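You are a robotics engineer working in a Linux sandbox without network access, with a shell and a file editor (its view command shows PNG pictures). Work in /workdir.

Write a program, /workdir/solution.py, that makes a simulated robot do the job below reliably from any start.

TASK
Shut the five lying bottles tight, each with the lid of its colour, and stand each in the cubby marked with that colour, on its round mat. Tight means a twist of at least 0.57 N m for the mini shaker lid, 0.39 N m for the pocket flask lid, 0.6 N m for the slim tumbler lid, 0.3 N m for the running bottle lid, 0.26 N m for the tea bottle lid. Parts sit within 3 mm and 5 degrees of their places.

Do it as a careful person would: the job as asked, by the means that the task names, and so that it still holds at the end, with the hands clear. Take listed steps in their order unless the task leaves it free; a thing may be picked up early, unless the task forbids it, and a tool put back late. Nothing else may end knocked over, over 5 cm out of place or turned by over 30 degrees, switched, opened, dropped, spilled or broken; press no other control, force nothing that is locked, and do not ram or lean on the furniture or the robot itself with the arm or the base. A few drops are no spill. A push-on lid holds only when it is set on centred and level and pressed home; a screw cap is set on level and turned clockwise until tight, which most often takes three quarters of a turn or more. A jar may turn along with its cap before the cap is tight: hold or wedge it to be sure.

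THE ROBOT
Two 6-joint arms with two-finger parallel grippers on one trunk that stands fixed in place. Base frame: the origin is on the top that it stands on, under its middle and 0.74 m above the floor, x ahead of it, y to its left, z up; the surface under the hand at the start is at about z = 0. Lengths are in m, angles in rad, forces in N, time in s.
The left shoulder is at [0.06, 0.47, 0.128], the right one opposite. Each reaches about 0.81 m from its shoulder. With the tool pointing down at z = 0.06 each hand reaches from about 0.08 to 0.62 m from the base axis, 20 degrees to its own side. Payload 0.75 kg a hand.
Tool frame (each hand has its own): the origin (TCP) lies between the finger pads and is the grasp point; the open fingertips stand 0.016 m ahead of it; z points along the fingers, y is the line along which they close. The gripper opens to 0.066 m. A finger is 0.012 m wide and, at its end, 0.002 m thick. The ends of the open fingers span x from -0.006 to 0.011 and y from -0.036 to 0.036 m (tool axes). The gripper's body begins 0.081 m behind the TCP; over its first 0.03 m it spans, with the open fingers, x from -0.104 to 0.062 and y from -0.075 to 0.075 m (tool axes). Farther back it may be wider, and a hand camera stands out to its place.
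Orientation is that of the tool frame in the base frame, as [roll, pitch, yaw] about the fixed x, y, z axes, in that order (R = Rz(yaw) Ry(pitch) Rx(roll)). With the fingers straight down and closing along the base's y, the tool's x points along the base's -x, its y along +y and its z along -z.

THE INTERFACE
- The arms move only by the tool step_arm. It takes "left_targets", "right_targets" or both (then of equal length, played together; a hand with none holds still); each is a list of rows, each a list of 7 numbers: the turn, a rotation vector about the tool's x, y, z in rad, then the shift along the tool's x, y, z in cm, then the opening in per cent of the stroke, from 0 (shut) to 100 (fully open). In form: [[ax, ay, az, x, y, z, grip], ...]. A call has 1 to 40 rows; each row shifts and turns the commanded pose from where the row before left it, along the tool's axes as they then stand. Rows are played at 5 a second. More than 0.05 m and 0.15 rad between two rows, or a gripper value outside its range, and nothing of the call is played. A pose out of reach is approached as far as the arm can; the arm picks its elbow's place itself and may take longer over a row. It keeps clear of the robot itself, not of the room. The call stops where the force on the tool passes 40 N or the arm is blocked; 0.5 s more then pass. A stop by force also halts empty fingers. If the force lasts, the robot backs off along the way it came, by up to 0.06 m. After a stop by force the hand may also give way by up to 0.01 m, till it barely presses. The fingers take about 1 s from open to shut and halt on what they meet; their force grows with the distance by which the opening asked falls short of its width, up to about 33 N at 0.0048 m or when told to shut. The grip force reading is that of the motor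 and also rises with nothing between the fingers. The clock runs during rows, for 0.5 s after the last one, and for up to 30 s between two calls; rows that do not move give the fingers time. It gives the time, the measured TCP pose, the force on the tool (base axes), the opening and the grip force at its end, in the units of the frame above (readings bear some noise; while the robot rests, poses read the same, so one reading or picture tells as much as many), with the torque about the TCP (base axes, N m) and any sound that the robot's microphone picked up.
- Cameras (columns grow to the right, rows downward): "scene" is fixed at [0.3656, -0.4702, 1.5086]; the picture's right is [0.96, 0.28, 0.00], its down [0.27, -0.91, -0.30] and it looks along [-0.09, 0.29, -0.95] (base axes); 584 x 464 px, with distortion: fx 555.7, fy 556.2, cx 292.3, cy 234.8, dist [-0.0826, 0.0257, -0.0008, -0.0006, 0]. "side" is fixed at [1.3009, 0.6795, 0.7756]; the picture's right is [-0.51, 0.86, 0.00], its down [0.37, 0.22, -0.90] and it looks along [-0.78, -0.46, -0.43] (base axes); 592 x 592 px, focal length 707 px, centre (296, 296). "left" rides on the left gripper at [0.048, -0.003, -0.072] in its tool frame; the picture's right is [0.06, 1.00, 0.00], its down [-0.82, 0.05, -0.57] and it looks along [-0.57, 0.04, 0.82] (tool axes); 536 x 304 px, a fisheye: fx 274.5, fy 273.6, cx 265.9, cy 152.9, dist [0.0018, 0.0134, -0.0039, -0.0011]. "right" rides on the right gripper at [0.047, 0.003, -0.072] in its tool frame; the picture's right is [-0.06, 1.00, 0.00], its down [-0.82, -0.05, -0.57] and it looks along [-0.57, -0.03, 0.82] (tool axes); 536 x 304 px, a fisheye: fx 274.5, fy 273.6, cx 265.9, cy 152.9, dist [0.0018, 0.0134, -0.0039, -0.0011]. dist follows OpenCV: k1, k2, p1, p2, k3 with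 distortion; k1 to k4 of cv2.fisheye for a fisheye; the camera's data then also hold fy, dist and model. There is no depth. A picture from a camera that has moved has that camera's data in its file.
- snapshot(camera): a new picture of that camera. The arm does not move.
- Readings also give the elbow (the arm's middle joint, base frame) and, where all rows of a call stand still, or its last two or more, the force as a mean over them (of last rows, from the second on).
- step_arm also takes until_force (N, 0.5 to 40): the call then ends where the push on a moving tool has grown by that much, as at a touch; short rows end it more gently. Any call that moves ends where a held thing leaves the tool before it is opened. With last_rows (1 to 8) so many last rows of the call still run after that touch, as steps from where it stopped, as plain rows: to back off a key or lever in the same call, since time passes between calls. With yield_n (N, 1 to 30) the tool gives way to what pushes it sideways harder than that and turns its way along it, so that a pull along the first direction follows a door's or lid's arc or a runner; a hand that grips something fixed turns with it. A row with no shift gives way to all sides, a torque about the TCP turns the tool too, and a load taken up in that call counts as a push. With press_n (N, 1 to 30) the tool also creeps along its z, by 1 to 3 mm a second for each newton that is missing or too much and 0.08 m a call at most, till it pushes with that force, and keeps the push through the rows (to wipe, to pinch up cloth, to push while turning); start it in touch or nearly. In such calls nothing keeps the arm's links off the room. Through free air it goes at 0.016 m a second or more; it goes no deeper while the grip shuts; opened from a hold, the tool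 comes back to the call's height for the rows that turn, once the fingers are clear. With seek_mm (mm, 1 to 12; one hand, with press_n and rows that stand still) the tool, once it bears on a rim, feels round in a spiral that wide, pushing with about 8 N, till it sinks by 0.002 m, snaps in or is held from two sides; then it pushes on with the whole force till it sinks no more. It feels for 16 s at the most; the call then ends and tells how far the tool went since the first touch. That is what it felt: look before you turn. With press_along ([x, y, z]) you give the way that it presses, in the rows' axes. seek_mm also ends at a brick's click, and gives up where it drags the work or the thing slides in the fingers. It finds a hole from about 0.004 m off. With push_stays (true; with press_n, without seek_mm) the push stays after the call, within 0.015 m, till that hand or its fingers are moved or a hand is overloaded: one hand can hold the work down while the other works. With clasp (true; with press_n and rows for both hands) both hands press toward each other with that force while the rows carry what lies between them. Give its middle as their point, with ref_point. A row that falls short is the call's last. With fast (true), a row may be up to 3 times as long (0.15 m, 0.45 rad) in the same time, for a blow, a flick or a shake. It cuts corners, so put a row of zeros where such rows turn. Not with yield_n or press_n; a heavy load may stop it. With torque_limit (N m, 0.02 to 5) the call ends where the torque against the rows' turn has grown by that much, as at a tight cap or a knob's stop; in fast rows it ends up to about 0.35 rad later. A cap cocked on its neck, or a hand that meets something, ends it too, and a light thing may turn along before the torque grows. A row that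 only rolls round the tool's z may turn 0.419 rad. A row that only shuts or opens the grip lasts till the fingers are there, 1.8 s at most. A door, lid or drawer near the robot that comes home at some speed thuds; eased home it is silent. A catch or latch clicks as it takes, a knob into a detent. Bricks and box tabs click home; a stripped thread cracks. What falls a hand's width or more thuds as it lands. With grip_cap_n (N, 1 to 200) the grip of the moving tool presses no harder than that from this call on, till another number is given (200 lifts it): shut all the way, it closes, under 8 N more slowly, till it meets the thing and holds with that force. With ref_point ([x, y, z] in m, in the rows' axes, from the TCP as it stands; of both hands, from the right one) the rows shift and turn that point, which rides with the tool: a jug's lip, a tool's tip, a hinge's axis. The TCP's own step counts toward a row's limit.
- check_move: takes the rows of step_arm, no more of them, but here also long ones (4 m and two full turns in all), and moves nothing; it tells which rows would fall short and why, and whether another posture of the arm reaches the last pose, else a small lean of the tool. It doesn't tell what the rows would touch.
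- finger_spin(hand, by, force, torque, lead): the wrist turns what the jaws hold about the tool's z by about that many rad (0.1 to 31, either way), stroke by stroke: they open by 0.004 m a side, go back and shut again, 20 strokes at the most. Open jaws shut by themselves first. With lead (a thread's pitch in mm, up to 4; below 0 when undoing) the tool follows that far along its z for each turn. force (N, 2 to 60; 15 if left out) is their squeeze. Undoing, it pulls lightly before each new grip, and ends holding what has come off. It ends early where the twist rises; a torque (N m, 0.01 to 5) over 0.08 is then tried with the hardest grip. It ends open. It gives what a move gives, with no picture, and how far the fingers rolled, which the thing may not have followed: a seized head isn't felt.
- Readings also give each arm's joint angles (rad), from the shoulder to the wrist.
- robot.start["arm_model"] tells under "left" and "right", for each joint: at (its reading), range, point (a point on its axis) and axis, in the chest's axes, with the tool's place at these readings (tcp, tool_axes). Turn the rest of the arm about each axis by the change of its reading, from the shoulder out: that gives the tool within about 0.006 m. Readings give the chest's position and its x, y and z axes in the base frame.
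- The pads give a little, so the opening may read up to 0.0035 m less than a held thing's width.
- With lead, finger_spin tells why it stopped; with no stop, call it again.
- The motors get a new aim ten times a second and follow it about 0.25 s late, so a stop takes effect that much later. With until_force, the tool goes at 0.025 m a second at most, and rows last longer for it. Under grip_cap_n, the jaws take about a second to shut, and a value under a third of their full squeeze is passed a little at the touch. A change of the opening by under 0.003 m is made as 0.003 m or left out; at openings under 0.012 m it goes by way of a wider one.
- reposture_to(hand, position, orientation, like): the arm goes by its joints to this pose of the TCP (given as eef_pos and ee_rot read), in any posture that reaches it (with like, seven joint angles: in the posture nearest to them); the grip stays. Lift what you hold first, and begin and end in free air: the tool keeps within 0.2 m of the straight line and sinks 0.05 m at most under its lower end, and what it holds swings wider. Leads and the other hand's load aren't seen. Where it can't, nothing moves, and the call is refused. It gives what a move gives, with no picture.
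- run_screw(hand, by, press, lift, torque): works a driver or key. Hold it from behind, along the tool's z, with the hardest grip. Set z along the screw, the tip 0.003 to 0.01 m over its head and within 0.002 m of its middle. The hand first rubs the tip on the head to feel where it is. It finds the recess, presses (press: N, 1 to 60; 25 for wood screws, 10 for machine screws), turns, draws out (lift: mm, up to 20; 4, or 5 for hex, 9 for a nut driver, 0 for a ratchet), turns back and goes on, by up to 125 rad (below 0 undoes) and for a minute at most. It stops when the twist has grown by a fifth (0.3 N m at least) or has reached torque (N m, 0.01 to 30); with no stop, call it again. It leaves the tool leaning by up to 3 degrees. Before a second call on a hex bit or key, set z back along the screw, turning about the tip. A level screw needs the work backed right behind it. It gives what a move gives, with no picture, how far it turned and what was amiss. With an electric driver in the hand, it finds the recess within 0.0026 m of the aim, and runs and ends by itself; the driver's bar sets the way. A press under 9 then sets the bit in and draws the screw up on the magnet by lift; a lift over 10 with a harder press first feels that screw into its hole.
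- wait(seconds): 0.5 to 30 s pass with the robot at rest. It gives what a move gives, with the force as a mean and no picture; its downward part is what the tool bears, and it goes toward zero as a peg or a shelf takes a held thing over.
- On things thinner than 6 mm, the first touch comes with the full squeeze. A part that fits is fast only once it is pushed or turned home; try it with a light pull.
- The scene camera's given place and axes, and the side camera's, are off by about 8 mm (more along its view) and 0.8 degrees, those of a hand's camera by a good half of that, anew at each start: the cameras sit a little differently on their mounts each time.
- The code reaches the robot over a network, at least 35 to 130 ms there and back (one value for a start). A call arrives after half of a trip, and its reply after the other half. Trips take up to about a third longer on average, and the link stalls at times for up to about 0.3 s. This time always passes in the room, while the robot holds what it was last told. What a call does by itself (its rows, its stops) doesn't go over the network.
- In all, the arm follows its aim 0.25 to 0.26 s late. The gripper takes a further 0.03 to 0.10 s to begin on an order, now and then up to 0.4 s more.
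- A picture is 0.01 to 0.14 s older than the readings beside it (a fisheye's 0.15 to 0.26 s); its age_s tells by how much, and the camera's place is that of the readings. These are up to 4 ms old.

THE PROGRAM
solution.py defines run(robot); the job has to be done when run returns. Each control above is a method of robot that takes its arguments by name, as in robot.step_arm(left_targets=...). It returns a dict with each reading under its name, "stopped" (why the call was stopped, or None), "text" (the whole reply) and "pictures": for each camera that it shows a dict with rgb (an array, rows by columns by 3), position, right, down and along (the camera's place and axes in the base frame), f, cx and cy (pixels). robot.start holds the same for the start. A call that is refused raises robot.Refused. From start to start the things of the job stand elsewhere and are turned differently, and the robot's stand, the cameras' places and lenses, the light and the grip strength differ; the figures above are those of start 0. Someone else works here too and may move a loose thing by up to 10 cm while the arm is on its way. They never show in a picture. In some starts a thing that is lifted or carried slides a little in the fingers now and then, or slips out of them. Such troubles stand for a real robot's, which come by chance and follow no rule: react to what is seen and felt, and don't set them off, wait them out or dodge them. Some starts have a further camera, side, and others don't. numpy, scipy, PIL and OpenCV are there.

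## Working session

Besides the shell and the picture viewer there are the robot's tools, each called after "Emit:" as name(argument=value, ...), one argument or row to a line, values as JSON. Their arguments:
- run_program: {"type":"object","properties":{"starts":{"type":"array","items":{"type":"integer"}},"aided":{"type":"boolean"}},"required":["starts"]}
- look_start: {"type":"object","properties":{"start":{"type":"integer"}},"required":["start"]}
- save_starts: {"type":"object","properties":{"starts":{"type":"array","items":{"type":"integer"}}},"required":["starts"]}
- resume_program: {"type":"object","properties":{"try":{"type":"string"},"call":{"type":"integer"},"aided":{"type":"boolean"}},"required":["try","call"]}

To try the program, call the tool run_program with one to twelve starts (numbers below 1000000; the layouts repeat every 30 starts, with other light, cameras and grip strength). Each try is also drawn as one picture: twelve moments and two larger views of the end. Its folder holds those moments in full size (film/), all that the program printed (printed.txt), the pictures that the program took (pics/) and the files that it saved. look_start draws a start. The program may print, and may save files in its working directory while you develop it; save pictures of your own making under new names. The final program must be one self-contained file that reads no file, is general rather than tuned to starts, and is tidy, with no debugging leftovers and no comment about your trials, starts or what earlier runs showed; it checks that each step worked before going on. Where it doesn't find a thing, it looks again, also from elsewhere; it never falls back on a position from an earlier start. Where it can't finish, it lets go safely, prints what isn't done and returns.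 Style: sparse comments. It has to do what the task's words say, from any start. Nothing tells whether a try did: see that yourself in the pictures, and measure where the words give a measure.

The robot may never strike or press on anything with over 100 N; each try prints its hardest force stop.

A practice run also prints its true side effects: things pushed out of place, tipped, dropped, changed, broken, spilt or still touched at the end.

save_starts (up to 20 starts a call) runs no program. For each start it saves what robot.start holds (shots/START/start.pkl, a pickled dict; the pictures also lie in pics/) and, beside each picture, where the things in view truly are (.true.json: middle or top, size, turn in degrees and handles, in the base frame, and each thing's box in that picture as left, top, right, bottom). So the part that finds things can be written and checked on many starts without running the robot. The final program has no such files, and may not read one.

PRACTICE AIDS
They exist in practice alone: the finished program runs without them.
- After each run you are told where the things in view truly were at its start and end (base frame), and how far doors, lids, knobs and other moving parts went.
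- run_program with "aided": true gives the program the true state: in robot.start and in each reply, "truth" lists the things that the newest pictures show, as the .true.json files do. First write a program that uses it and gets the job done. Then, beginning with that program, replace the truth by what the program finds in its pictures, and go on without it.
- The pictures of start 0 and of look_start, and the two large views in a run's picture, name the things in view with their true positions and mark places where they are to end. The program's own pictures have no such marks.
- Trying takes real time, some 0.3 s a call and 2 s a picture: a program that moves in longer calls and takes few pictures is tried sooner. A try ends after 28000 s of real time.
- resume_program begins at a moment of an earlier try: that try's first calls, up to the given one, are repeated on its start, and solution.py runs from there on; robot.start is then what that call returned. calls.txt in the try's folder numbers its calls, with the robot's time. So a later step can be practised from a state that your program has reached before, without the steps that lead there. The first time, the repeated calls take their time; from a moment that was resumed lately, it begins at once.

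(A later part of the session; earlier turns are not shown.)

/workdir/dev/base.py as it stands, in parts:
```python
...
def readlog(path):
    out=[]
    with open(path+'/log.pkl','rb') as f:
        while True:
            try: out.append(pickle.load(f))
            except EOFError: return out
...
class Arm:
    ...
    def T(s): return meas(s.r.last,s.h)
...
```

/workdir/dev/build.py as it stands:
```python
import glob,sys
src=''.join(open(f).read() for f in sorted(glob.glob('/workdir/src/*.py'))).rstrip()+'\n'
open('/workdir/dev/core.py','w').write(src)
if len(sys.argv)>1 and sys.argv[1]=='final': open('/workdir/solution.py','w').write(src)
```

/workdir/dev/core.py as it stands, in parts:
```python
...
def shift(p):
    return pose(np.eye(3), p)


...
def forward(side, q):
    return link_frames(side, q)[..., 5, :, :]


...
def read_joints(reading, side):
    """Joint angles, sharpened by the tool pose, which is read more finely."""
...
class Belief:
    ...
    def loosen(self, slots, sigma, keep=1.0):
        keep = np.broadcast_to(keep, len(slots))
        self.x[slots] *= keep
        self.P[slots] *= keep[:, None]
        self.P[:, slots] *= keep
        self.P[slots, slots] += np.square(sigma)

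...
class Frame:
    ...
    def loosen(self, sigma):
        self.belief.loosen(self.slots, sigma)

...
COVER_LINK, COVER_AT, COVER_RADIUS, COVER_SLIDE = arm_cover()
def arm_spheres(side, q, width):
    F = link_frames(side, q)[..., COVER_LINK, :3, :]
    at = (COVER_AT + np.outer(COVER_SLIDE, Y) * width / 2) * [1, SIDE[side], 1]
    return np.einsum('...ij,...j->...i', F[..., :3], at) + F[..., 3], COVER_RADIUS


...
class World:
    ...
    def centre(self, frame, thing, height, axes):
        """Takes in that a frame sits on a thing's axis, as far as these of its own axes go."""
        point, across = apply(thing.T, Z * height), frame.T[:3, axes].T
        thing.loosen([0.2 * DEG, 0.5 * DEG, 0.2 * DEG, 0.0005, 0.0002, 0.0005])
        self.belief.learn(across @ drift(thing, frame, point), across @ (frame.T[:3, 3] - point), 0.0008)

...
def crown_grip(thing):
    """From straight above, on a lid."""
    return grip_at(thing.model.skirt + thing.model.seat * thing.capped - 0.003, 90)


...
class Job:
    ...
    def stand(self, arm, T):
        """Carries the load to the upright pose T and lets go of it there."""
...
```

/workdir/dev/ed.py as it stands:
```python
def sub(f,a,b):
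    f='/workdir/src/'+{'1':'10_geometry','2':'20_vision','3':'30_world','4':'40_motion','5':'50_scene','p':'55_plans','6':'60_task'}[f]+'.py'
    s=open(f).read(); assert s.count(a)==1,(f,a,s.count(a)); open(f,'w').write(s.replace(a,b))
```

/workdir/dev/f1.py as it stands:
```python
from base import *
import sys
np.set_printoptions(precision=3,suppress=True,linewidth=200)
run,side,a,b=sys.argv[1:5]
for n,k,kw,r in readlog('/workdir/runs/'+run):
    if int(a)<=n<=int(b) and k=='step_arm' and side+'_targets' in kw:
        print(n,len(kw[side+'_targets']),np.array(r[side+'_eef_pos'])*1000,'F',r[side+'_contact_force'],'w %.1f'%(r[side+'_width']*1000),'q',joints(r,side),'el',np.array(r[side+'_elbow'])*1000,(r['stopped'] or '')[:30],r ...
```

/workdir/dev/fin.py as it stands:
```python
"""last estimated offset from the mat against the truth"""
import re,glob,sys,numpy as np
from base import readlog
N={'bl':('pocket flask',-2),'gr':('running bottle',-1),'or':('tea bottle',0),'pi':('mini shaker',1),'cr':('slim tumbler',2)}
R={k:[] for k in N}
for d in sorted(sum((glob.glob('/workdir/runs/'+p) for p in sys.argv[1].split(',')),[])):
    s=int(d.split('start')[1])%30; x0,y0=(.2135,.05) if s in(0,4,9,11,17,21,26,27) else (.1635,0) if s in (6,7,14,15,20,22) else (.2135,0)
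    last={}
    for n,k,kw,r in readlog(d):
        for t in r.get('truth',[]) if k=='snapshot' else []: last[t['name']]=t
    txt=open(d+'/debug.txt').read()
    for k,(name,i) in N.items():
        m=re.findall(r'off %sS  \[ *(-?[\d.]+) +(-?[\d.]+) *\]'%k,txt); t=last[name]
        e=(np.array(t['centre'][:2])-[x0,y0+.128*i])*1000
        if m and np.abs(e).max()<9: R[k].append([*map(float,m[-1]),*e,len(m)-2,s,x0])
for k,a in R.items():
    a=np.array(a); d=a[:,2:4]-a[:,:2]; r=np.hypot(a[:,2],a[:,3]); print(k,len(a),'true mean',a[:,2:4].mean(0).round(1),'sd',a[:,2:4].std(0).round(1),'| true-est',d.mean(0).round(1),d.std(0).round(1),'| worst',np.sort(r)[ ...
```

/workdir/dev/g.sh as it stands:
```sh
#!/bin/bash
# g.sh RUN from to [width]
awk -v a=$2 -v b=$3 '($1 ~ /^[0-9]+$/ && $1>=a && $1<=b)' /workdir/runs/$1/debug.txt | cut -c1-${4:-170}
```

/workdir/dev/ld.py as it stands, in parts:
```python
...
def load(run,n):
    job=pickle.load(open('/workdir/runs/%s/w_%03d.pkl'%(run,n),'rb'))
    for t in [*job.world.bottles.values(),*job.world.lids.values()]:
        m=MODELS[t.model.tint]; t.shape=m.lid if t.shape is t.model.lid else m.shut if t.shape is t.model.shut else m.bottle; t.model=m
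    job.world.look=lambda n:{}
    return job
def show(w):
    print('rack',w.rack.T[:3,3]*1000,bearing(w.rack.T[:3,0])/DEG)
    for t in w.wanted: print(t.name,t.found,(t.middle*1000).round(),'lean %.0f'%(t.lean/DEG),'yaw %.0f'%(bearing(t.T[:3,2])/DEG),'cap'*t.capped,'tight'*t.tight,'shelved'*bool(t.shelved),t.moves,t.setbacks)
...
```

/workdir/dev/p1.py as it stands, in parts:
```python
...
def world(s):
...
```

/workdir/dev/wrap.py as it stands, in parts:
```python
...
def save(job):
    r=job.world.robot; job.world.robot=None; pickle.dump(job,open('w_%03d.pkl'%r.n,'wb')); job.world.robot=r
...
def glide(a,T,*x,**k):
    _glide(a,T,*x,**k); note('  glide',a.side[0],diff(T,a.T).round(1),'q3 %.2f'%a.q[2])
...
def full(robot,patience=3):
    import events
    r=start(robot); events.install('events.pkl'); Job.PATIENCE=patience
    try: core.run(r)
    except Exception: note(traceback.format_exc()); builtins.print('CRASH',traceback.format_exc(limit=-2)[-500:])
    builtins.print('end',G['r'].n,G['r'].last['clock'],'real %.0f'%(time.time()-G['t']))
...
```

```bash
cd /workdir/dev; cat > d2.py <<'E'
from base import readlog
import glob,numpy as np,sys
np.set_printoptions(precision=1,suppress=True,linewidth=200)
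R=[]
for d in sorted(sum((glob.glob('/workdir/runs/'+p) for p in sys.argv[1].split(',')),[])):
    try: L=[(n,kw,{k:v for k,v in r.items() if k not in('pictures','text','truth')}) for n,k,kw,r in readlog(d) if k=='step_arm']
    except Exception as e: continue
    for i,(n,kw,r) in enumerate(L):
        if kw.get('torque_limit')!=0.15: continue
        side='left' if 'left_targets' in kw else 'right'; o='right' if side=='left' else 'left'
        P=lambda j,s=side:np.array(L[j][2][s+'_eef_pos'])[:2]*1000
        q6=lambda j:L[j][2][side+'_joint angles'][-1]
        # roll-back and next squeeze
        j=next((j for j in range(i+1,min(i+12,len(L))) if abs(q6(j)-q6(j-1))>.8 and L[j][2][side+'_width']>.06),None)
        if j is None: continue
        k=next((k for k in range(j+1,min(j+9,len(L))) if L[k][2][side+'_width']<.06),None)
        w=L[i][2][side+'_width']*1000
        R.append([*(P(i)-P(i-1)),*(P(j-1)-P(i)),*(P(j)-P(j-1)),*(P(i,o)-P(i-1,o)),(L[i][2][o+'_width']-L[i-1][2][o+'_width'])*1000,w,
                  *((P(k)-P(k-1)) if k else (np.nan,np.nan)),(L[k][2][side+'_width']*1000-w) if k else np.nan,bool(r['stopped']),1 if side=='left' else -1])
        if np.hypot(*R[-1][4:6])>4 or np.hypot(*R[-1][2:4])>6: print(d[-14:],n,np.array(R[-1]))
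R=np.array(R); np.save('/tmp/R.npy',R)
for nm,a in (('stroke drift',0),('target-after',2),('rollback drift',4),('holder drift',6),('squeeze move',10)):
    for st in (0,1):
        m=R[:,13]==st; v=R[m,a:a+2]*np.c_[np.ones(m.sum()),R[m,14]]
        print(nm,'stopped' if st else 'free',m.sum(),'mean',np.nanmean(v,0),'sd',np.nanstd(v,0),'p50/90/99',np.nanpercentile(np.hypot(*v.T),[50,90,99]))
print('holder width change',np.percentile(R[R[:,13]==1,8],[1,10,50]),np.percentile(R[R[:,13]==0,8],[1,10,50]),'next width change',np.nanpercentile(R[:,12],[1,10,50,90]))
E
OMP_NUM_THREADS=1 python3 d2.py '03[0145]_*'
```

```text
030_start40045 626 [-3.9  2.4  7.2 -1.3  0.6  0.2 -3.8 -2.6  0.  42.4 -0.3  0.5  0.   0.  -1. ]
034_start60029 548 [-10.1   8.8   8.1  -9.6   0.5   1.6  -9.8  -6.2   0.   42.9   0.6  -0.4  -3.    0.   -1. ]
034_start60029 557 [ -16.2   16.2   16.9  -13.2 -119.8 -500.8   -8.5   -5.9    0.3   39.9    nan    nan    nan    1.    -1. ]
035_start61028 657 [-2.9  4.8  4.3 -4.2  0.5  0.4 -3.6 -2.9  0.  42.2 -0.1  0.1  0.4  0.  -1. ]
035_start61038 204 [-4.4 -4.2  2.3  6.9  0.5  1.  -2.9  2.2  0.  54.9  0.2 -0.8  0.   0.   1. ]
035_start61043 89 [ -2.3  -4.2  -2.7   7.5 -23.3 -20.1  -4.9   2.8  -0.9  54.9   nan   nan   nan   1.    1. ]
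stroke drift free 471 mean [-0.8  0. ] sd [1.5 1.5] p50/90/99 [1.7 3.4 5.3]
stroke drift stopped 233 mean [-0.9 -0.5] sd [1.6 1.7] p50/90/99 [1.6 3.1 4.8]
target-after free 471 mean [0.3 0.2] sd [1.1 1.2] p50/90/99 [0.8 2.1 5.6]
target-after stopped 233 mean [-0.2  0.6] sd [1.3 1.7] p50/90/99 [0.6 3.  5.8]
rollback drift free 471 mean [0. 0.] sd [0.8 0.9] p50/90/99 [0.9 1.8 2.9]
rollback drift stopped 233 mean [-0.6  2. ] sd [ 8.  32.8] p50/90/99 [0.8 1.8 2.6]
holder drift free 471 mean [-0.7  0.7] sd [1.5 1.2] p50/90/99 [1.4 3.4 5. ]
holder drift stopped 233 mean [-1.1  0.6] sd [1.5 1.1] p50/90/99 [1.6 3.8 5. ]
squeeze move free 471 mean [-0. -0.] sd [0.5 0.6] p50/90/99 [0.6 1.3 1.9]
squeeze move stopped 233 mean [0. 0.] sd [0.5 0.6] p50/90/99 [0.6 1.3 1.8]
holder width change [-0.8 -0.4  0. ] [-0.3  0.   0. ] next width change [-0.4 -0.3  0.   0.3]
```

```bash
cd /workdir/dev; cat > w6.py <<'E'
from ld import *
from base import readlog
run='035_start61043'
L={n:r for n,k,kw,r in readlog('/workdir/runs/'+run)}
job=load(run,127); w=job.world; arm=w.arms['right']; show(w)
for n in (102,107,108,109,110):
    q=read_joints(L[n],'right')+w.belief.x[arm.linkage.offset]; T=forward('right',q)
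    c,r=arm_spheres('right',q,.066); k=(c[:,2]-r).argmin(); j=(np.abs(c[:,1])+r).argmax()
    print(n,T[:3,3]*1000,'z axis',T[:3,2],'x',T[:3,0],'lowest',COVER_LINK[k],COVER_AT[k]*1000,(c[k,2]-r[k])*1000,'outermost',COVER_AT[j]*1000,(np.abs(c[j,1])+r[j])*1000,L[n]['right_contact_force'],L[n]['right_ft_torque'])
for n in (101,113):
    print([(t['name'],t['centre'],t['tilt'],t['yaw']) for t in L[n]['truth'] if 'slim' in t['name']])
print(L[109]['text'][:600])
E
OMP_NUM_THREADS=1 python3 w6.py; ls ../runs/035_start61043/film | head -20; cat ../runs/035_start61043/calls.txt | sed -n '107,111p' | cut -c1-200
```

```text
rack [207.4      2.2079   0.    ] 0.010106005094916963
mini shaker True [ 352. -418.   28.] lean 90 yaw -2    0 0
pocket flask True [352. 318.  24.] lean 90 yaw 1    0 0
slim tumbler True [ 231. -567.   72.] lean 0 yaw 0 cap   0 1
running bottle True [356. 428.  26.] lean 90 yaw -8    0 0
tea bottle True [ 392. -270.   26.] lean 90 yaw -0    0 0
mini shaker lid True [433.  25.  12.] lean 0 yaw 0    0 0
pocket flask lid True [346. -90.  16.] lean 0 yaw 0    0 0
running bottle lid True [328. -25.  17.] lean 0 yaw 0    0 0
tea bottle lid True [435. 250.  14.] lean 0 yaw 0    0 0
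102 [ 220.3438 -575.1567  103.7945] z axis [-0.841  -0.4917  0.2259] x [-0.2043 -0.098  -0.974 ] lowest 5 [ 50.   0. -80.] 23.02377352231848 outermost [ 4.  0. 12.] 614.5017648784477 [-1.4, 0.9, 2.4] [0.15, -0.06, -0.07]
107 [ 223.6448 -573.9822   81.8063] z axis [-0.8377 -0.4909  0.2395] x [-0.2152 -0.1064 -0.9708] lowest 5 [ 50.   0. -80.] 0.11066202089639147 outermost [ 4.  0. 12.] 613.3335985899087 [-7.4, -0.1, 15.2] [0.22, -0.3, 0.07]
108 [ 223.7203 -574.3029   80.0425] z axis [-0.8387 -0.4923  0.2329] x [-0.2105 -0.1014 -0.9723] lowest 5 [ 50.   0. -80.] -1.20798719868208 outermost [ 4.  0. 12.] 613.6446628082246 [-0.7, 0.8, 6.4] [0.23, -0.42, 0.02]
109 [ 239.1097 -566.5368   82.6846] z axis [-0.8465 -0.4571  0.273 ] x [-0.2572 -0.0979 -0.9614] lowest 5 [ 50.   0. -80.] -1.2259811184686682 outermost [ 4.  0. 12.] 606.0860493590696 [8.7, 1.0, 0.4] [0.36, -0.38, -0.12]
110 [ 236.6454 -567.1243  113.3912] z axis [-0.8464 -0.4596  0.2691] x [-0.2519 -0.0996 -0.9626] lowest 5 [ 50.   0. -80.] 29.7339485807656 outermost [ 4.  0. 12.] 606.6612176759248 [2.0, 0.2, -5.4] [0.03, -0.17, 0.05]
[('slim tumbler', [0.243, -0.564, 0.094], 23, -63.0), ('slim tumbler lid', [0.22, -0.576, 0.155], 23, 57.0)]
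[('slim tumbler', [0.237, -0.571, 0.068], 0, -63.0), ('slim tumbler lid', [0.237, -0.571, 0.133], 0, 56.0)]
clock: 233.6
left_eef_pos: [0.2753, 0.5443, 0.3005]
left_ee_rot: [-3.109, 0.053, -3.141]
left_contact_force: [0.8, 0.1, -0.6]
left_ft_torque: [-0.02, -0.01, -0.01]
left_width: 0.066
left_gripper_force: 0.0
left_joint angles: [-0.375, -0.428, 0.0, 1.749, 0.051, 1.785, -0.365]
left_elbow: [-0.0059, 0.444, 0.4261]
right_eef_pos: [0.2413, -0.5709, 0.0783]
right_ee_rot: [0.347, 1.3, -2.253]
right_contact_force: [8.7, 1.0, 0.4]
right_ft_torque: [0.36, -0.38, -0.12]
right_width: 0.066
right_gripper_force: 0.1
right_joint angles: [-0.009, 0.737, 0.0, 2.056, -0.62, 2.115, 3.028]
right_elbow: [0.3059, -
00_0s.png
01_50s.png
02_105s.png
03_213s.png
04_317s.png
05_452s.png
06_641s.png
07_763s.png
08_889s.png
09_1092s.png
10_1303s.png
11_1506s.png
107 230.9 s step_arm
108 232.1 s step_arm
109 233.6 s step_arm
110 235.6 s step_arm
111 245.8 s step_arm
```

```bash
cd /workdir/dev; cat > e1.py <<'E'
from ed import sub
sub('6','''        bottle.turned += start - arm.heading
''','''        bottle.turned += start - arm.heading
        bottle.loosen(np.r_[0, 0, 0, 0.001 * Z])  # it may have rolled in between the holder's fingers
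        self.world.centre(arm.tool, bottle, crown_grip(bottle)[2, 3], [0, 1])
''')
sub('6','''        self.stand(arm, T)
        arm.glide(arm.T @ shift(-Z * 0.05))
''','''        self.stand(arm, T)
        back = -0.05 * arm.T[:3, 2]
        arm.glide(shift([*back[:2], abs(back[2])]) @ arm.T)
''')
E
python3 e1.py; python3 build.py; cat events.py | head -40
cat > /workdir/solution.py <<'E'
import sys; sys.path.insert(0,'/workdir/dev')
from wrap import *
def run(robot): full(robot,4)
E
```

```text
"""records what changes the belief, so that it can be replayed with other vision code"""
import core,pickle,sys
from core import *
EV=[]; ST={}
def key(t): return (t.model.tint,t.shape is t.model.lid)
def flags(w):
    f={k:(b.shape is b.model.shut,b.shelved) for k,b in w.bottles.items()}
    if f!=ST.get('f'): ST['f']=f; put('flags',f)
def put(*e):
    EV.append(e)
    if 'file' in ST: pickle.dump(e,ST['file']); ST['file'].flush()
def hook(cls,name,rec):
    f=getattr(cls,name)
    def g(s,*a,**k):
        w=getattr(s,'world',s); flags(w); e=rec(s,*a,**k); out=f(s,*a,**k); put(e[0],w.robot.n,*e[1:]); return out
    g.__name__=name; setattr(cls,name,g)
def install(path):
    ST['file']=open(path,'wb')
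    hook(Arm,'call',lambda s,control,passed=(),**k:('call',s.side,list(passed)))
    hook(World,'snapshot',lambda s,name:('snap',name))
    hook(World,'study',lambda s,name:('study',name))
    hook(World,'find_rack',lambda s,name:('find_rack',name))
    hook(Job,'attach',lambda s,arm,t,grip,toward:('attach',arm.side,key(t),grip,toward))
    hook(Job,'release',lambda s,arm,width=OPEN,sigma=.003:('release',arm.side,sigma))
    hook(World,'centre',lambda s,frame,t,h,axes:('centre',key(frame) if isinstance(frame,Thing) else frame.parent.side,key(t),h,axes))
    un=Thing.unsettle
    def unsettle(t,by=.008):
        if sys._getframe(1).f_code.co_name in('seat','set_on'): put('unsettle',0,key(t),by)
        un(t,by)
    Thing.unsettle=unsettle
if __name__=='__main__':
    import sys
    from base import readlog
    run='/workdir/runs/'+sys.argv[1]; L=readlog(run)
    class End(BaseException): pass
    class Fake:
        class Refused(Exception): pass
        n=0; start=L[0][3]
        def __getattr__(s,name):
            def f(**kw):
```

Emit:
run_program(
  starts=[61043,60029,62010,62014,62016,62017,62019,62021,62025,62027,62031,62036],
  aided=true,
)

```text
start 61043: the program ran to its end; ended at 1239 s after 685 calls; force stops 0; side effects: none; picture: runs/036_start61043/film.png
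truly, at the start (base frame, m): mini shaker middle [0.358, -0.427, 0.028], turned 84.0 degrees; pocket flask middle [0.358, 0.315, 0.024], turned 91.0 degrees; slim tumbler middle [0.393, -0.182, 0.027], turned 101.0 degrees; running bottle middle [0.363, 0.425, 0.027], turned 82.0 degrees; tea bottle middle [0.398, -0.272, 0.026], turned 90.0 degrees; mini shaker lid middle [0.439, 0.023, 0.015], turned 87.0 degrees; pocket flask lid middle [0.353, -0.093, 0.016], turned 93.0 degrees; slim tumbler lid middle [0.327, 0.144, 0.014], turned 98.0 degrees; running bottle lid middle [0.339, -0.023, 0.018], turned 79.0 degrees; tea bottle lid middle [0.441, 0.247, 0.014], turned 91.0 degrees
truly, at the end (base frame, m): mini shaker middle [0.215, 0.128, 0.085], turned 138.0 degrees; pocket flask middle [0.213, -0.255, 0.091], turned 29.0 degrees; slim tumbler middle [0.215, 0.256, 0.08], turned 133.0 degrees; running bottle middle [0.214, -0.127, 0.091], turned 14.0 degrees; tea bottle middle [0.215, 0.0, 0.087], turned 156.0 degrees; mini shaker lid middle [0.215, 0.128, 0.156], turned 43.0 degrees; pocket flask lid middle [0.213, -0.255, 0.17], turned -69.0 degrees; slim tumbler lid middle [0.215, 0.256, 0.145], turned -118.0 degrees; running bottle lid middle [0.214, -0.127, 0.172], turned -68.0 degrees; tea bottle lid middle [0.215, 0.0, 0.16], turned 155.0 degrees
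end 685 1238.6 real 2609

start 60029: the program ran to its end; ended at 1256 s after 697 calls; force stops 0; side effects: none; picture: runs/036_start60029/film.png
truly, at the start (base frame, m): mini shaker middle [0.301, -0.484, 0.028], turned 91.0 degrees; pocket flask middle [0.431, 0.304, 0.024], turned 84.0 degrees; slim tumbler middle [0.352, -0.183, 0.027], turned 94.0 degrees; running bottle middle [0.326, 0.455, 0.027], turned 104.0 degrees; tea bottle middle [0.381, -0.325, 0.026], turned 85.0 degrees; mini shaker lid middle [0.323, -0.027, 0.015], turned 94.0 degrees; pocket flask lid middle [0.377, -0.101, 0.016], turned 86.0 degrees; slim tumbler lid middle [0.323, 0.148, 0.014], turned 91.0 degrees; running bottle lid middle [0.472, 0.031, 0.018], turned 101.0 degrees; tea bottle lid middle [0.465, 0.189, 0.014], turned 86.0 degrees
truly, at the end (base frame, m): mini shaker middle [0.214, 0.128, 0.085], turned 141.0 degrees; pocket flask middle [0.214, -0.256, 0.091], turned 30.0 degrees; slim tumbler middle [0.215, 0.255, 0.08], turned 94.0 degrees; running bottle middle [0.213, -0.127, 0.091], turned 63.0 degrees; tea bottle middle [0.214, -0.001, 0.087], turned -91.0 degrees; mini shaker lid middle [0.214, 0.128, 0.156], turned 128.0 degrees; pocket flask lid middle [0.214, -0.256, 0.17], turned 13.0 degrees; slim tumbler lid middle [0.215, 0.255, 0.145], turned -64.0 degrees; running bottle lid middle [0.213, -0.127, 0.172], turned 55.0 degrees; tea bottle lid middle [0.214, -0.001, 0.16], turned 94.0 degrees
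end 697 1256.1 real 2593

start 62010: the program ran to its end; ended at 1394 s after 732 calls; force stops 0; side effects: none; picture: runs/036_start62010/film.png
truly, at the start (base frame, m): mini shaker middle [0.358, -0.395, 0.028], turned 95.0 degrees; pocket flask middle [0.397, 0.337, 0.024], turned 95.0 degrees; slim tumbler middle [0.408, -0.161, 0.027], turned 103.0 degrees; running bottle middle [0.332, 0.479, 0.027], turned 101.0 degrees; tea bottle middle [0.372, -0.262, 0.026], turned 93.0 degrees; mini shaker lid middle [0.35, 0.063, 0.015], turned 98.0 degrees; pocket flask lid middle [0.422, -0.07, 0.016], turned 97.0 degrees; slim tumbler lid middle [0.328, 0.161, 0.014], turned 100.0 degrees; running bottle lid middle [0.451, 0.048, 0.018], turned 98.0 degrees; tea bottle lid middle [0.384, 0.258, 0.014], turned 94.0 degrees
truly, at the end (base frame, m): mini shaker middle [0.215, 0.178, 0.085], turned 126.0 degrees; pocket flask middle [0.214, -0.206, 0.091], turned 61.0 degrees; slim tumbler middle [0.215, 0.306, 0.08], turned 122.0 degrees; running bottle middle [0.215, -0.078, 0.091], turned 50.0 degrees; tea bottle middle [0.215, 0.05, 0.087], turned 139.0 degrees; mini shaker lid middle [0.215, 0.178, 0.156], turned -125.0 degrees; pocket flask lid middle [0.214, -0.206, 0.17], turned -126.0 degrees; slim tumbler lid middle [0.215, 0.306, 0.145], turned -127.0 degrees; running bottle lid middle [0.215, -0.078, 0.172], turned 103.0 degrees; tea bottle lid middle [0.215, 0.05, 0.16], turned -128.0 degrees
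156 Setback: the right hand is held back
end 732 1394.1 real 2787

start 62014: the program ran to its end; ended at 1397 s after 772 calls; force stops 0; side effects: none; picture: runs/036_start62014/film.png
truly, at the start (base frame, m): mini shaker middle [0.383, -0.379, 0.028], turned 82.0 degrees; pocket flask middle [0.387, 0.357, 0.024], turned 90.0 degrees; slim tumbler middle [0.371, -0.183, 0.027], turned 86.0 degrees; running bottle middle [0.405, 0.519, 0.027], turned 81.0 degrees; tea bottle middle [0.375, -0.275, 0.026], turned 85.0 degrees; mini shaker lid middle [0.483, 0.068, 0.015], turned 85.0 degrees; pocket flask lid middle [0.376, -0.051, 0.016], turned 92.0 degrees; slim tumbler lid middle [0.386, 0.149, 0.014], turned 83.0 degrees; running bottle lid middle [0.372, 0.072, 0.018], turned 78.0 degrees; tea bottle lid middle [0.462, 0.239, 0.014], turned 86.0 degrees
truly, at the end (base frame, m): mini shaker middle [0.215, 0.178, 0.085], turned 124.0 degrees; pocket flask middle [0.212, -0.207, 0.091], turned 31.0 degrees; slim tumbler middle [0.213, 0.305, 0.08], turned 128.0 degrees; running bottle middle [0.213, -0.078, 0.091], turned 49.0 degrees; tea bottle middle [0.214, 0.05, 0.087], turned 139.0 degrees; mini shaker lid middle [0.215, 0.178, 0.156], turned -83.0 degrees; pocket flask lid middle [0.212, -0.207, 0.17], turned -55.0 degrees; slim tumbler lid middle [0.213, 0.305, 0.145], turned 29.0 degrees; running bottle lid middle [0.213, -0.078, 0.172], turned -26.0 degrees; tea bottle lid middle [0.214, 0.05, 0.16], turned -137.0 degrees
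end 772 1396.7 real 2841

start 62016: the program ran to its end; ended at 1329 s after 747 calls; force stops 0; side effects: none; picture: runs/036_start62016/film.png
truly, at the start (base frame, m): mini shaker middle [0.353, -0.421, 0.028], turned 88.0 degrees; pocket flask middle [0.336, 0.293, 0.024], turned 94.0 degrees; slim tumbler middle [0.313, -0.191, 0.027], turned 87.0 degrees; running bottle middle [0.32, 0.434, 0.027], turned 78.0 degrees; tea bottle middle [0.317, -0.298, 0.026], turned 92.0 degrees; mini shaker lid middle [0.4, 0.034, 0.015], turned 91.0 degrees; pocket flask lid middle [0.35, -0.115, 0.016], turned 96.0 degrees; slim tumbler lid middle [0.323, 0.141, 0.014], turned 84.0 degrees; running bottle lid middle [0.265, -0.011, 0.018], turned 75.0 degrees; tea bottle lid middle [0.339, 0.222, 0.014], turned 93.0 degrees
truly, at the end (base frame, m): mini shaker middle [0.164, 0.128, 0.085], turned 126.0 degrees; pocket flask middle [0.164, -0.256, 0.091], turned 59.0 degrees; slim tumbler middle [0.166, 0.256, 0.08], turned 120.0 degrees; running bottle middle [0.165, -0.128, 0.091], turned 43.0 degrees; tea bottle middle [0.163, 0.0, 0.087], turned 167.0 degrees; mini shaker lid middle [0.164, 0.128, 0.156], turned -122.0 degrees; pocket flask lid middle [0.164, -0.256, 0.17], turned 157.0 degrees; slim tumbler lid middle [0.166, 0.256, 0.145], turned -169.0 degrees; running bottle lid middle [0.165, -0.128, 0.172], turned -67.0 degrees; tea bottle lid middle [0.163, 0.0, 0.16], turned 176.0 degrees
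end 747 1328.8 real 2828

start 62017: the program ran to its end; ended at 1230 s after 677 calls; force stops 0; side effects: none; picture: runs/036_start62017/film.png
truly, at the start (base frame, m): mini shaker middle [0.272, -0.411, 0.028], turned 77.0 degrees; pocket flask middle [0.367, 0.317, 0.024], turned 86.0 degrees; slim tumbler middle [0.314, -0.211, 0.027], turned 85.0 degrees; running bottle middle [0.309, 0.437, 0.027], turned 85.0 degrees; tea bottle middle [0.374, -0.303, 0.026], turned 101.0 degrees; mini shaker lid middle [0.408, 0.026, 0.015], turned 80.0 degrees; pocket flask lid middle [0.328, -0.089, 0.016], turned 88.0 degrees; slim tumbler lid middle [0.336, 0.12, 0.014], turned 82.0 degrees; running bottle lid middle [0.303, -0.011, 0.018], turned 82.0 degrees; tea bottle lid middle [0.318, 0.215, 0.014], turned 102.0 degrees
truly, at the end (base frame, m): mini shaker middle [0.163, 0.129, 0.085], turned 138.0 degrees; pocket flask middle [0.164, -0.257, 0.091], turned 36.0 degrees; slim tumbler middle [0.165, 0.256, 0.08], turned 151.0 degrees; running bottle middle [0.162, -0.128, 0.091], turned 45.0 degrees; tea bottle middle [0.163, 0.0, 0.087], turned -91.0 degrees; mini shaker lid middle [0.163, 0.129, 0.156], turned 167.0 degrees; pocket flask lid middle [0.164, -0.257, 0.17], turned -44.0 degrees; slim tumbler lid middle [0.165, 0.256, 0.145], turned -126.0 degrees; running bottle lid middle [0.162, -0.128, 0.172], turned -141.0 degrees; tea bottle lid middle [0.163, 0.0, 0.16], turned 128.0 degrees
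end 677 1229.5 real 2529

start 62019: the program ran to its end; ended at 1392 s after 723 calls; force stops 0; side effects: none; picture: runs/036_start62019/film.png
truly, at the start (base frame, m): mini shaker middle [0.431, -0.362, 0.028], turned 93.0 degrees; pocket flask middle [0.392, 0.345, 0.024], turned 81.0 degrees; slim tumbler middle [0.429, -0.134, 0.027], turned 99.0 degrees; running bottle middle [0.329, 0.492, 0.027], turned 87.0 degrees; tea bottle middle [0.402, -0.263, 0.026], turned 87.0 degrees; mini shaker lid middle [0.439, 0.096, 0.015], turned 96.0 degrees; pocket flask lid middle [0.314, -0.055, 0.016], turned 83.0 degrees; slim tumbler lid middle [0.371, 0.193, 0.014], turned 96.0 degrees; running bottle lid middle [0.342, 0.044, 0.018], turned 84.0 degrees; tea bottle lid middle [0.474, 0.253, 0.014], turned 88.0 degrees
truly, at the end (base frame, m): mini shaker middle [0.215, 0.178, 0.085], turned 126.0 degrees; pocket flask middle [0.214, -0.206, 0.091], turned 38.0 degrees; slim tumbler middle [0.214, 0.306, 0.08], turned 112.0 degrees; running bottle middle [0.213, -0.078, 0.091], turned 85.0 degrees; tea bottle middle [0.214, 0.05, 0.087], turned 138.0 degrees; mini shaker lid middle [0.215, 0.178, 0.156], turned -47.0 degrees; pocket flask lid middle [0.214, -0.206, 0.17], turned -170.0 degrees; slim tumbler lid middle [0.214, 0.306, 0.145], turned 171.0 degrees; running bottle lid middle [0.213, -0.078, 0.172], turned 21.0 degrees; tea bottle lid middle [0.214, 0.05, 0.16], turned -48.0 degrees
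end 723 1391.9 real 2837

start 62021: the program ran to its end; ended at 1366 s after 744 calls; force stops 0; side effects: none; picture: runs/036_start62021/film.png
truly, at the start (base frame, m): mini shaker middle [0.266, -0.346, 0.028], turned 82.0 degrees; pocket flask middle [0.412, 0.339, 0.024], turned 92.0 degrees; slim tumbler middle [0.438, -0.147, 0.027], turned 88.0 degrees; running bottle middle [0.349, 0.464, 0.027], turned 93.0 degrees; tea bottle middle [0.368, -0.252, 0.026], turned 85.0 degrees; mini shaker lid middle [0.366, 0.1, 0.015], turned 85.0 degrees; pocket flask lid middle [0.417, -0.069, 0.016], turned 94.0 degrees; slim tumbler lid middle [0.442, 0.185, 0.014], turned 85.0 degrees; running bottle lid middle [0.409, 0.02, 0.018], turned 90.0 degrees; tea bottle lid middle [0.456, 0.261, 0.014], turned 86.0 degrees
truly, at the end (base frame, m): mini shaker middle [0.215, 0.177, 0.085], turned 134.0 degrees; pocket flask middle [0.212, -0.205, 0.091], turned 77.0 degrees; slim tumbler middle [0.213, 0.306, 0.08], turned 118.0 degrees; running bottle middle [0.215, -0.078, 0.091], turned 49.0 degrees; tea bottle middle [0.214, 0.05, 0.087], turned 125.0 degrees; mini shaker lid middle [0.215, 0.177, 0.156], turned -21.0 degrees; pocket flask lid middle [0.212, -0.205, 0.17], turned 82.0 degrees; slim tumbler lid middle [0.213, 0.306, 0.145], turned -19.0 degrees; running bottle lid middle [0.215, -0.078, 0.172], turned -176.0 degrees; tea bottle lid middle [0.214, 0.05, 0.16], turned 143.0 degrees
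end 744 1365.9 real 2804

start 62025: the program ran to its end; ended at 1289 s after 693 calls; force stops 0; side effects: none; picture: runs/036_start62025/film.png
truly, at the start (base frame, m): mini shaker middle [0.37, -0.393, 0.028], turned 91.0 degrees; pocket flask middle [0.332, 0.304, 0.024], turned 87.0 degrees; slim tumbler middle [0.299, -0.219, 0.027], turned 95.0 degrees; running bottle middle [0.379, 0.426, 0.027], turned 90.0 degrees; tea bottle middle [0.383, -0.321, 0.026], turned 92.0 degrees; mini shaker lid middle [0.393, 0.063, 0.015], turned 94.0 degrees; pocket flask lid middle [0.3, -0.103, 0.016], turned 89.0 degrees; slim tumbler lid middle [0.268, 0.111, 0.014], turned 92.0 degrees; running bottle lid middle [0.418, -0.021, 0.018], turned 87.0 degrees; tea bottle lid middle [0.41, 0.199, 0.014], turned 93.0 degrees
truly, at the end (base frame, m): mini shaker middle [0.164, 0.128, 0.085], turned 123.0 degrees; pocket flask middle [0.164, -0.257, 0.091], turned 21.0 degrees; slim tumbler middle [0.164, 0.257, 0.08], turned 128.0 degrees; running bottle middle [0.163, -0.128, 0.091], turned 40.0 degrees; tea bottle middle [0.163, 0.0, 0.087], turned -91.0 degrees; mini shaker lid middle [0.164, 0.128, 0.156], turned 161.0 degrees; pocket flask lid middle [0.164, -0.257, 0.17], turned -60.0 degrees; slim tumbler lid middle [0.164, 0.257, 0.145], turned -137.0 degrees; running bottle lid middle [0.163, -0.128, 0.172], turned 43.0 degrees; tea bottle lid middle [0.163, 0.0, 0.16], turned -47.0 degrees
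end 693 1289.2 real 2665

start 62027: the program ran to its end; ended at 1161 s after 653 calls; force stops 0; side effects: none; picture: runs/036_start62027/film.png
truly, at the start (base frame, m): mini shaker middle [0.337, -0.421, 0.028], turned 90.0 degrees; pocket flask middle [0.37, 0.366, 0.024], turned 89.0 degrees; slim tumbler middle [0.443, -0.151, 0.027], turned 88.0 degrees; running bottle middle [0.328, 0.454, 0.027], turned 104.0 degrees; tea bottle middle [0.426, -0.249, 0.026], turned 100.0 degrees; mini shaker lid middle [0.368, 0.035, 0.015], turned 93.0 degrees; pocket flask lid middle [0.352, -0.042, 0.016], turned 91.0 degrees; slim tumbler lid middle [0.447, 0.181, 0.014], turned 85.0 degrees; running bottle lid middle [0.472, 0.03, 0.018], turned 101.0 degrees; tea bottle lid middle [0.373, 0.269, 0.014], turned 101.0 degrees
truly, at the end (base frame, m): mini shaker middle [0.215, 0.179, 0.085], turned 130.0 degrees; pocket flask middle [0.214, -0.206, 0.091], turned 22.0 degrees; slim tumbler middle [0.214, 0.306, 0.08], turned 130.0 degrees; running bottle middle [0.213, -0.078, 0.091], turned 42.0 degrees; tea bottle middle [0.213, 0.05, 0.087], turned 131.0 degrees; mini shaker lid middle [0.215, 0.179, 0.156], turned -172.0 degrees; pocket flask lid middle [0.214, -0.206, 0.17], turned -87.0 degrees; slim tumbler lid middle [0.214, 0.306, 0.145], turned -135.0 degrees; running bottle lid middle [0.213, -0.078, 0.172], turned 164.0 degrees; tea bottle lid middle [0.213, 0.05, 0.16], turned -49.0 degrees
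end 653 1161.4 real 2456

start 62031: the program ran to its end; ended at 1368 s after 758 calls; force stops 0; side effects: none; picture: runs/036_start62031/film.png
truly, at the start (base frame, m): mini shaker middle [0.363, -0.392, 0.028], turned 96.0 degrees; pocket flask middle [0.43, 0.354, 0.024], turned 76.0 degrees; slim tumbler middle [0.381, -0.158, 0.027], turned 95.0 degrees; running bottle middle [0.32, 0.529, 0.027], turned 101.0 degrees; tea bottle middle [0.391, -0.282, 0.026], turned 90.0 degrees; mini shaker lid middle [0.353, 0.065, 0.015], turned 99.0 degrees; pocket flask lid middle [0.319, -0.039, 0.016], turned 78.0 degrees; slim tumbler lid middle [0.349, 0.172, 0.014], turned 92.0 degrees; running bottle lid middle [0.442, 0.098, 0.018], turned 98.0 degrees; tea bottle lid middle [0.431, 0.237, 0.014], turned 91.0 degrees
truly, at the end (base frame, m): mini shaker middle [0.215, 0.178, 0.085], turned 124.0 degrees; pocket flask middle [0.214, -0.205, 0.091], turned 23.0 degrees; slim tumbler middle [0.213, 0.307, 0.08], turned 123.0 degrees; running bottle middle [0.213, -0.077, 0.091], turned 50.0 degrees; tea bottle middle [0.215, 0.05, 0.087], turned 123.0 degrees; mini shaker lid middle [0.215, 0.178, 0.156], turned -4.0 degrees; pocket flask lid middle [0.214, -0.205, 0.17], turned -174.0 degrees; slim tumbler lid middle [0.213, 0.307, 0.145], turned -134.0 degrees; running bottle lid middle [0.213, -0.077, 0.172], turned -80.0 degrees; tea bottle lid middle [0.215, 0.05, 0.16], turned -139.0 degrees
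end 758 1367.6 real 2789

start 62036: the program ran to its end; ended at 1319 s after 731 calls; force stops 0; side effects: none; picture: runs/036_start62036/film.png
truly, at the start (base frame, m): mini shaker middle [0.329, -0.452, 0.028], turned 88.0 degrees; pocket flask middle [0.385, 0.339, 0.024], turned 88.0 degrees; slim tumbler middle [0.443, -0.16, 0.027], turned 93.0 degrees; running bottle middle [0.366, 0.52, 0.027], turned 91.0 degrees; tea bottle middle [0.409, -0.276, 0.026], turned 89.0 degrees; mini shaker lid middle [0.378, 0.003, 0.015], turned 91.0 degrees; pocket flask lid middle [0.36, -0.068, 0.016], turned 90.0 degrees; slim tumbler lid middle [0.422, 0.172, 0.014], turned 90.0 degrees; running bottle lid middle [0.41, 0.074, 0.018], turned 88.0 degrees; tea bottle lid middle [0.463, 0.242, 0.014], turned 90.0 degrees
truly, at the end (base frame, m): mini shaker middle [0.213, 0.178, 0.085], turned 136.0 degrees; pocket flask middle [0.213, -0.207, 0.091], turned 88.0 degrees; slim tumbler middle [0.215, 0.307, 0.08], turned 123.0 degrees; running bottle middle [0.213, -0.078, 0.091], turned 39.0 degrees; tea bottle middle [0.214, 0.05, 0.087], turned 152.0 degrees; mini shaker lid middle [0.213, 0.178, 0.156], turned 66.0 degrees; pocket flask lid middle [0.213, -0.207, 0.17], turned -44.0 degrees; slim tumbler lid middle [0.215, 0.307, 0.145], turned 178.0 degrees; running bottle lid middle [0.213, -0.078, 0.172], turned -59.0 degrees; tea bottle lid middle [0.214, 0.05, 0.16], turned -179.0 degrees
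end 731 1318.7 real 2693
```

```bash
cd /workdir/dev; python3 build.py final; cp ../solution.py solution_036.py; python3 fin.py '036_*'; OMP_NUM_THREADS=1 python3 d2.py '036_*'; sh g.sh 036_start62010 128 170 160 | grep -v Traceback; python3 f1.py 036_start62010 right 140 160 | cut -c1-150; grep -h -A8 'Setback' ../runs/036_start62010/debug.txt | grep File
```

```text
bl 12 true mean [ 0.  -0.1] sd [0.8 0.8] | true-est [-0.5  0.1] [0.5 0.4] | worst [1.1 1.1 1.8 1.8] re-entries 1.1
gr 12 true mean [0.  0.3] sd [1.  0.4] | true-est [-0.5  0.1] [0.7 0.4] | worst [1.5 1.5 1.5 1.5] re-entries 1.4
or 12 true mean [ 0.4 -0.1] sd [0.8 0.3] | true-est [ 0.1 -0.4] [0.5 0.3] | worst [1.1 1.5 1.5 1.5] re-entries 1.5
pi 12 true mean [0.9 0.1] sd [0.8 0.5] | true-est [ 0.5 -0.1] [0.4 0.3] | worst [1.5 1.5 1.8 1.8] re-entries 1.0
cr 12 true mean [0.8 0.1] sd [0.9 0.6] | true-est [ 0.1 -0. ] [0.5 0.4] | worst [1.5 1.8 1.8 2.5] re-entries 1.8
stroke drift free 121 mean [-0.5 -0. ] sd [1.6 1.3] p50/90/99 [1.5 3.4 5.8]
stroke drift stopped 60 mean [-0.5 -0. ] sd [1.1 1.3] p50/90/99 [1.4 2.7 3.9]
target-after free 121 mean [0.1 0.3] sd [0.8 0.7] p50/90/99 [0.6 1.7 2.6]
target-after stopped 60 mean [-0.3  0.2] sd [0.5 0.5] p50/90/99 [0.6 1.1 1.8]
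rollback drift free 121 mean [ 0.1 -0.2] sd [0.7 1. ] p50/90/99 [0.9 1.9 2.6]
rollback drift stopped 60 mean [ 0.1 -0. ] sd [0.6 0.9] p50/90/99 [0.8 1.7 2.1]
holder drift free 121 mean [-0.4  0.5] sd [1.5 1. ] p50/90/99 [1.1 3.1 5. ]
holder drift stopped 60 mean [-0.6  0.3] sd [1.2 0.9] p50/90/99 [1.2 2.7 4.1]
squeeze move free 121 mean [-0.   0.1] sd [0.5 0.6] p50/90/99 [0.6 1.2 1.6]
squeeze move stopped 60 mean [-0.1  0.1] sd [0.5 0.6] p50/90/99 [0.5 1.1 2.4]
holder width change [-0.7 -0.3  0. ] [-0.3  0.   0. ] next width change [-0.6 -0.3  0.   0.3]
128   glide r [ 0.8 -0.5 -4.9 -0.9  0.3 -0.3] q3 1.74
129   glide r [ 0.1 -0.2 -0.3 -0.1  0.1 -0.2] q3 1.74
130 look right d0.2 rack:33/13 blS*:44/0(1,-3,1) 
131   glide r [-0.   0.3  1.4  0.4 -0.2  0.1] q3 1.73
131 > lower right
132   glide r [ 0.2 -0.   3.3  0.3 -0.2  0. ] q3 1.74
132   off blS held [0.8 0.5]
132 > release right
134 look right d1.1 rack:32/9 blS:98/0(1,-1,0) 
134   off blS  [1.8 0.8]
136   glide r [ 0.4  0.8 -2.1 -0.   0.2  0. ] q3 1.73
136 > seat right
137 look right d0.2 rack:30/13 blS*:77/0(2,-0,1) 
138   glide r [ 0.4 -0.  -1.4  0.  -0.  -0.3] q3 1.75
138 > lower right
139   glide r [ 0.9 -0.2  2.8  0.2 -0.4 -0.3] q3 1.75
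139   off blS held [ 0.9 -0.1]
140   glide r [-0.5 -0.7 -5.1 -0.5  0.5  0.1] q3 1.75
141   glide r [-0.1  0.3 -0.7 -0.2  0.2 -0.1] q3 1.74
142 look right d0.1 rack:30/14 blS*:43/0(0,-2,1) 
143   glide r [ 1.8  0.7  2.5  0.2 -0.3 -0.4] q3 1.74
144   glide r [ 1.8 -0.1  1.2  0.3 -0.2 -0.5] q3 1.75
145   glide r [ 1.8 -0.3  1.2  0.3 -0.2 -0.5] q3 1.75
146   glide r [ 1.7 -0.2  1.2  0.3 -0.2 -0.5] q3 1.75
147   glide r [ 1.2 -1.4  1.  -0.1  0.1 -0.1] q3 1.74
147 > lower right
148   glide r [ 1.3 -1.8  3.2  0.2  0.2  0.3] q3 1.75
148   off blS held [-0.3 -1.8]
149   glide r [-0.1 -0.5 -7.9 -0.5 -0.2  0.1] q3 1.75
150   glide r [-0.4 -0.7 -3.  -0.8  0.3  0.3] q3 1.74
151   glide r [-0.4  0.  -2.2 -0.4  0.2  0.3] q3 1.74
152 look right d0.2 rack:27/13 blS*:44/0(1,-3,1) 
153   glide r [ 2.2 -1.3  1.   0.2 -0.3 -0. ] q3 1.74
153 > lower right
154   glide r [ 1.7  1.3  9.2  1.7  0.1 -0.6] q3 1.75
154   off blS held [0.1 5. ]
155   glide r [ 0.5 -0.5 -7.5 -0.6 -0.3 -0.3] q3 1.75
156   glide r [-15.8   6.8   5.7   0.2   0.4   2.7] q3 1.74
156 Setback: the right hand is held back
156 > let_go
156 > free_hand left
157   glide l [ 0.2  1.  -3.7 -0.3  0.7 -0.2] q3 1.69
157 > free_hand right
159   glide r [-3.8  1.6  6.3  0.8 -0.5  0.3] q3 1.39
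159 > put_aside right
159 > stand right
161 look right d0.0 blS*:112/0(1,1,1) 
161 > lower right
162   glide r [ 1.2 -0.2 -0.2  0.2  0.2 -0.1] q3 1.28
163   glide r [-0.5 -1.8 -3.  -0.1  0.1  0.2] q3 1.30
164   glide r [-0.4 -1.4 -0.7 -0.1  0.  -0. ] q3 1.30
165   glide r [-0.9 -0.7  2.2 -0.4  0.1 -0.3] q3 1.31
165 > release right
167   glide r [-0.9  0.2 -1.6  0.1 -0.1 -0.1] q3 1.08
168 look right d0.1 blS:114/1(2,0,0) 
169 > survey
170 look scene d0.6 pi:41/0(1,-1,-0) blS:66/0(3,-0,0) cr:39/6(1,-1,0) gr:50/0(-3,-1,-1) or:45/3(1,-3,-0) piL:27/0(-1,-2,0) crL:22/0(-3,-1,0) grL:26/0(-1,-1,0) o
140 4 [ 217.6 -206.5  149. ] F [2.4, 0.6, -7.2] w 46.7 q [0.646 0.333 1.749 0.663 1.916 0.63 ] el [ 183.  -376.9  392. ]  
141 3 [ 217.9 -205.5  153.6] F [4.3, 1.6, -9.2] w 46.7 q [0.646 0.325 1.744 0.667 1.922 0.637] el [ 180.8 -379.2  393. ]  
143 3 [ 218.6 -205.   154. ] F [12.4, 6.8, -2.1] w 46.7 q [0.646 0.319 1.744 0.668 1.916 0.634] el [ 180.8 -378.9  394.1]  
144 3 [ 218.6 -205.7  152.8] F [7.7, 2.6, 2.1] w 46.7 q [0.642 0.319 1.749 0.667 1.911 0.63 ] el [ 181.  -380.2  394.2]  
145 3 [ 218.6 -205.9  152.7] F [9.6, 4.7, 3.0] w 46.7 q [0.642 0.319 1.749 0.667 1.911 0.63 ] el [ 181.  -380.2  394.2]  
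146 3 [ 218.5 -205.9  152.7] F [13.1, 4.9, 4.9] w 46.7 q [0.642 0.319 1.749 0.667 1.911 0.63 ] el [ 181.  -380.2  394.2]  
147 3 [ 218.  -207.1  152.3] F [9.8, 1.3, 5.9] w 46.7 q [0.644 0.323 1.749 0.663 1.92  0.63 ] el [ 180.9 -378.9  394.1]  
148 5 [ 218.  -207.6  146.3] F [12.2, -1.0, 11.9] w 46.7 q [0.644 0.335 1.754 0.656 1.908 0.609] el [ 183.8 -376.9  392.2]  
149 4 [ 217.7 -208.3  146.3] F [10.6, -1.5, -10.0] w 46.7 q [0.646 0.333 1.752 0.651 1.911 0.616] el [ 183.8 -376.9  392.2]  
150 4 [ 217.3 -208.5  151.2] F [8.9, 0.3, -12.4] w 46.7 q [0.648 0.332 1.745 0.654 1.929 0.627] el [ 183. -377.  392.]  
151 3 [ 217.3 -207.7  152.1] F [13.7, 3.4, -13.9] w 46.7 q [0.648 0.328 1.744 0.656 1.929 0.625] el [ 182.1 -378.   393.1]  
153 3 [ 218.5 -206.7  152.5] F [23.4, 7.0, -10.4] w 46.7 q [0.644 0.321 1.745 0.66  1.916 0.623] el [ 180.9 -379.   394. ]  
154 5 [ 218.2 -204.   152.7] F [20.8, 2.0, 8.0] w 46.7 q [0.641 0.319 1.752 0.679 1.906 0.607] el [ 180.9 -380.   394. ]  
155 4 [ 218.7 -204.8  153. ] F [15.7, -0.4, -14.6] w 46.7 q [0.641 0.318 1.752 0.675 1.906 0.62 ] el [ 180.9 -380.   394. ]  
156 4 [ 202.  -197.5  166.3] F [1.0, 1.0, -6.7] w 46.7 q [0.691 0.295 1.745 0.695 1.936 0.63 ] el [ 171.  -378.   397.9]  
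158 2 [ 202.1 -197.2  168.9] F [6.8, 4.2, -3.6] w 46.7 q [0.691 0.288 1.745 0.696 1.936 0.632] el [ 169.  -378.9  399.1]  
159 14 [ 288.4 -199.5  174.7] F [-9.3, -4.9, -2.4] w 46.7 q [0.572 0.485 1.396 0.648 2.112 0.618] el [ 221.8 -365.   365. ]  
160 28 [ 466.7 -537.   148.1] F [-12.5, -0.7, -2.2] w 46.7 q [ 0.148  0.599  1.272 -0.756  1.963 -0.937] el [ 276.  -437.9  342. ]  
  File "/workdir/dev/core.py", line 1933, in put_on_mat
  File "/workdir/dev/wrap.py", line 41, in g
  File "/workdir/dev/core.py", line 1910, in seat
```

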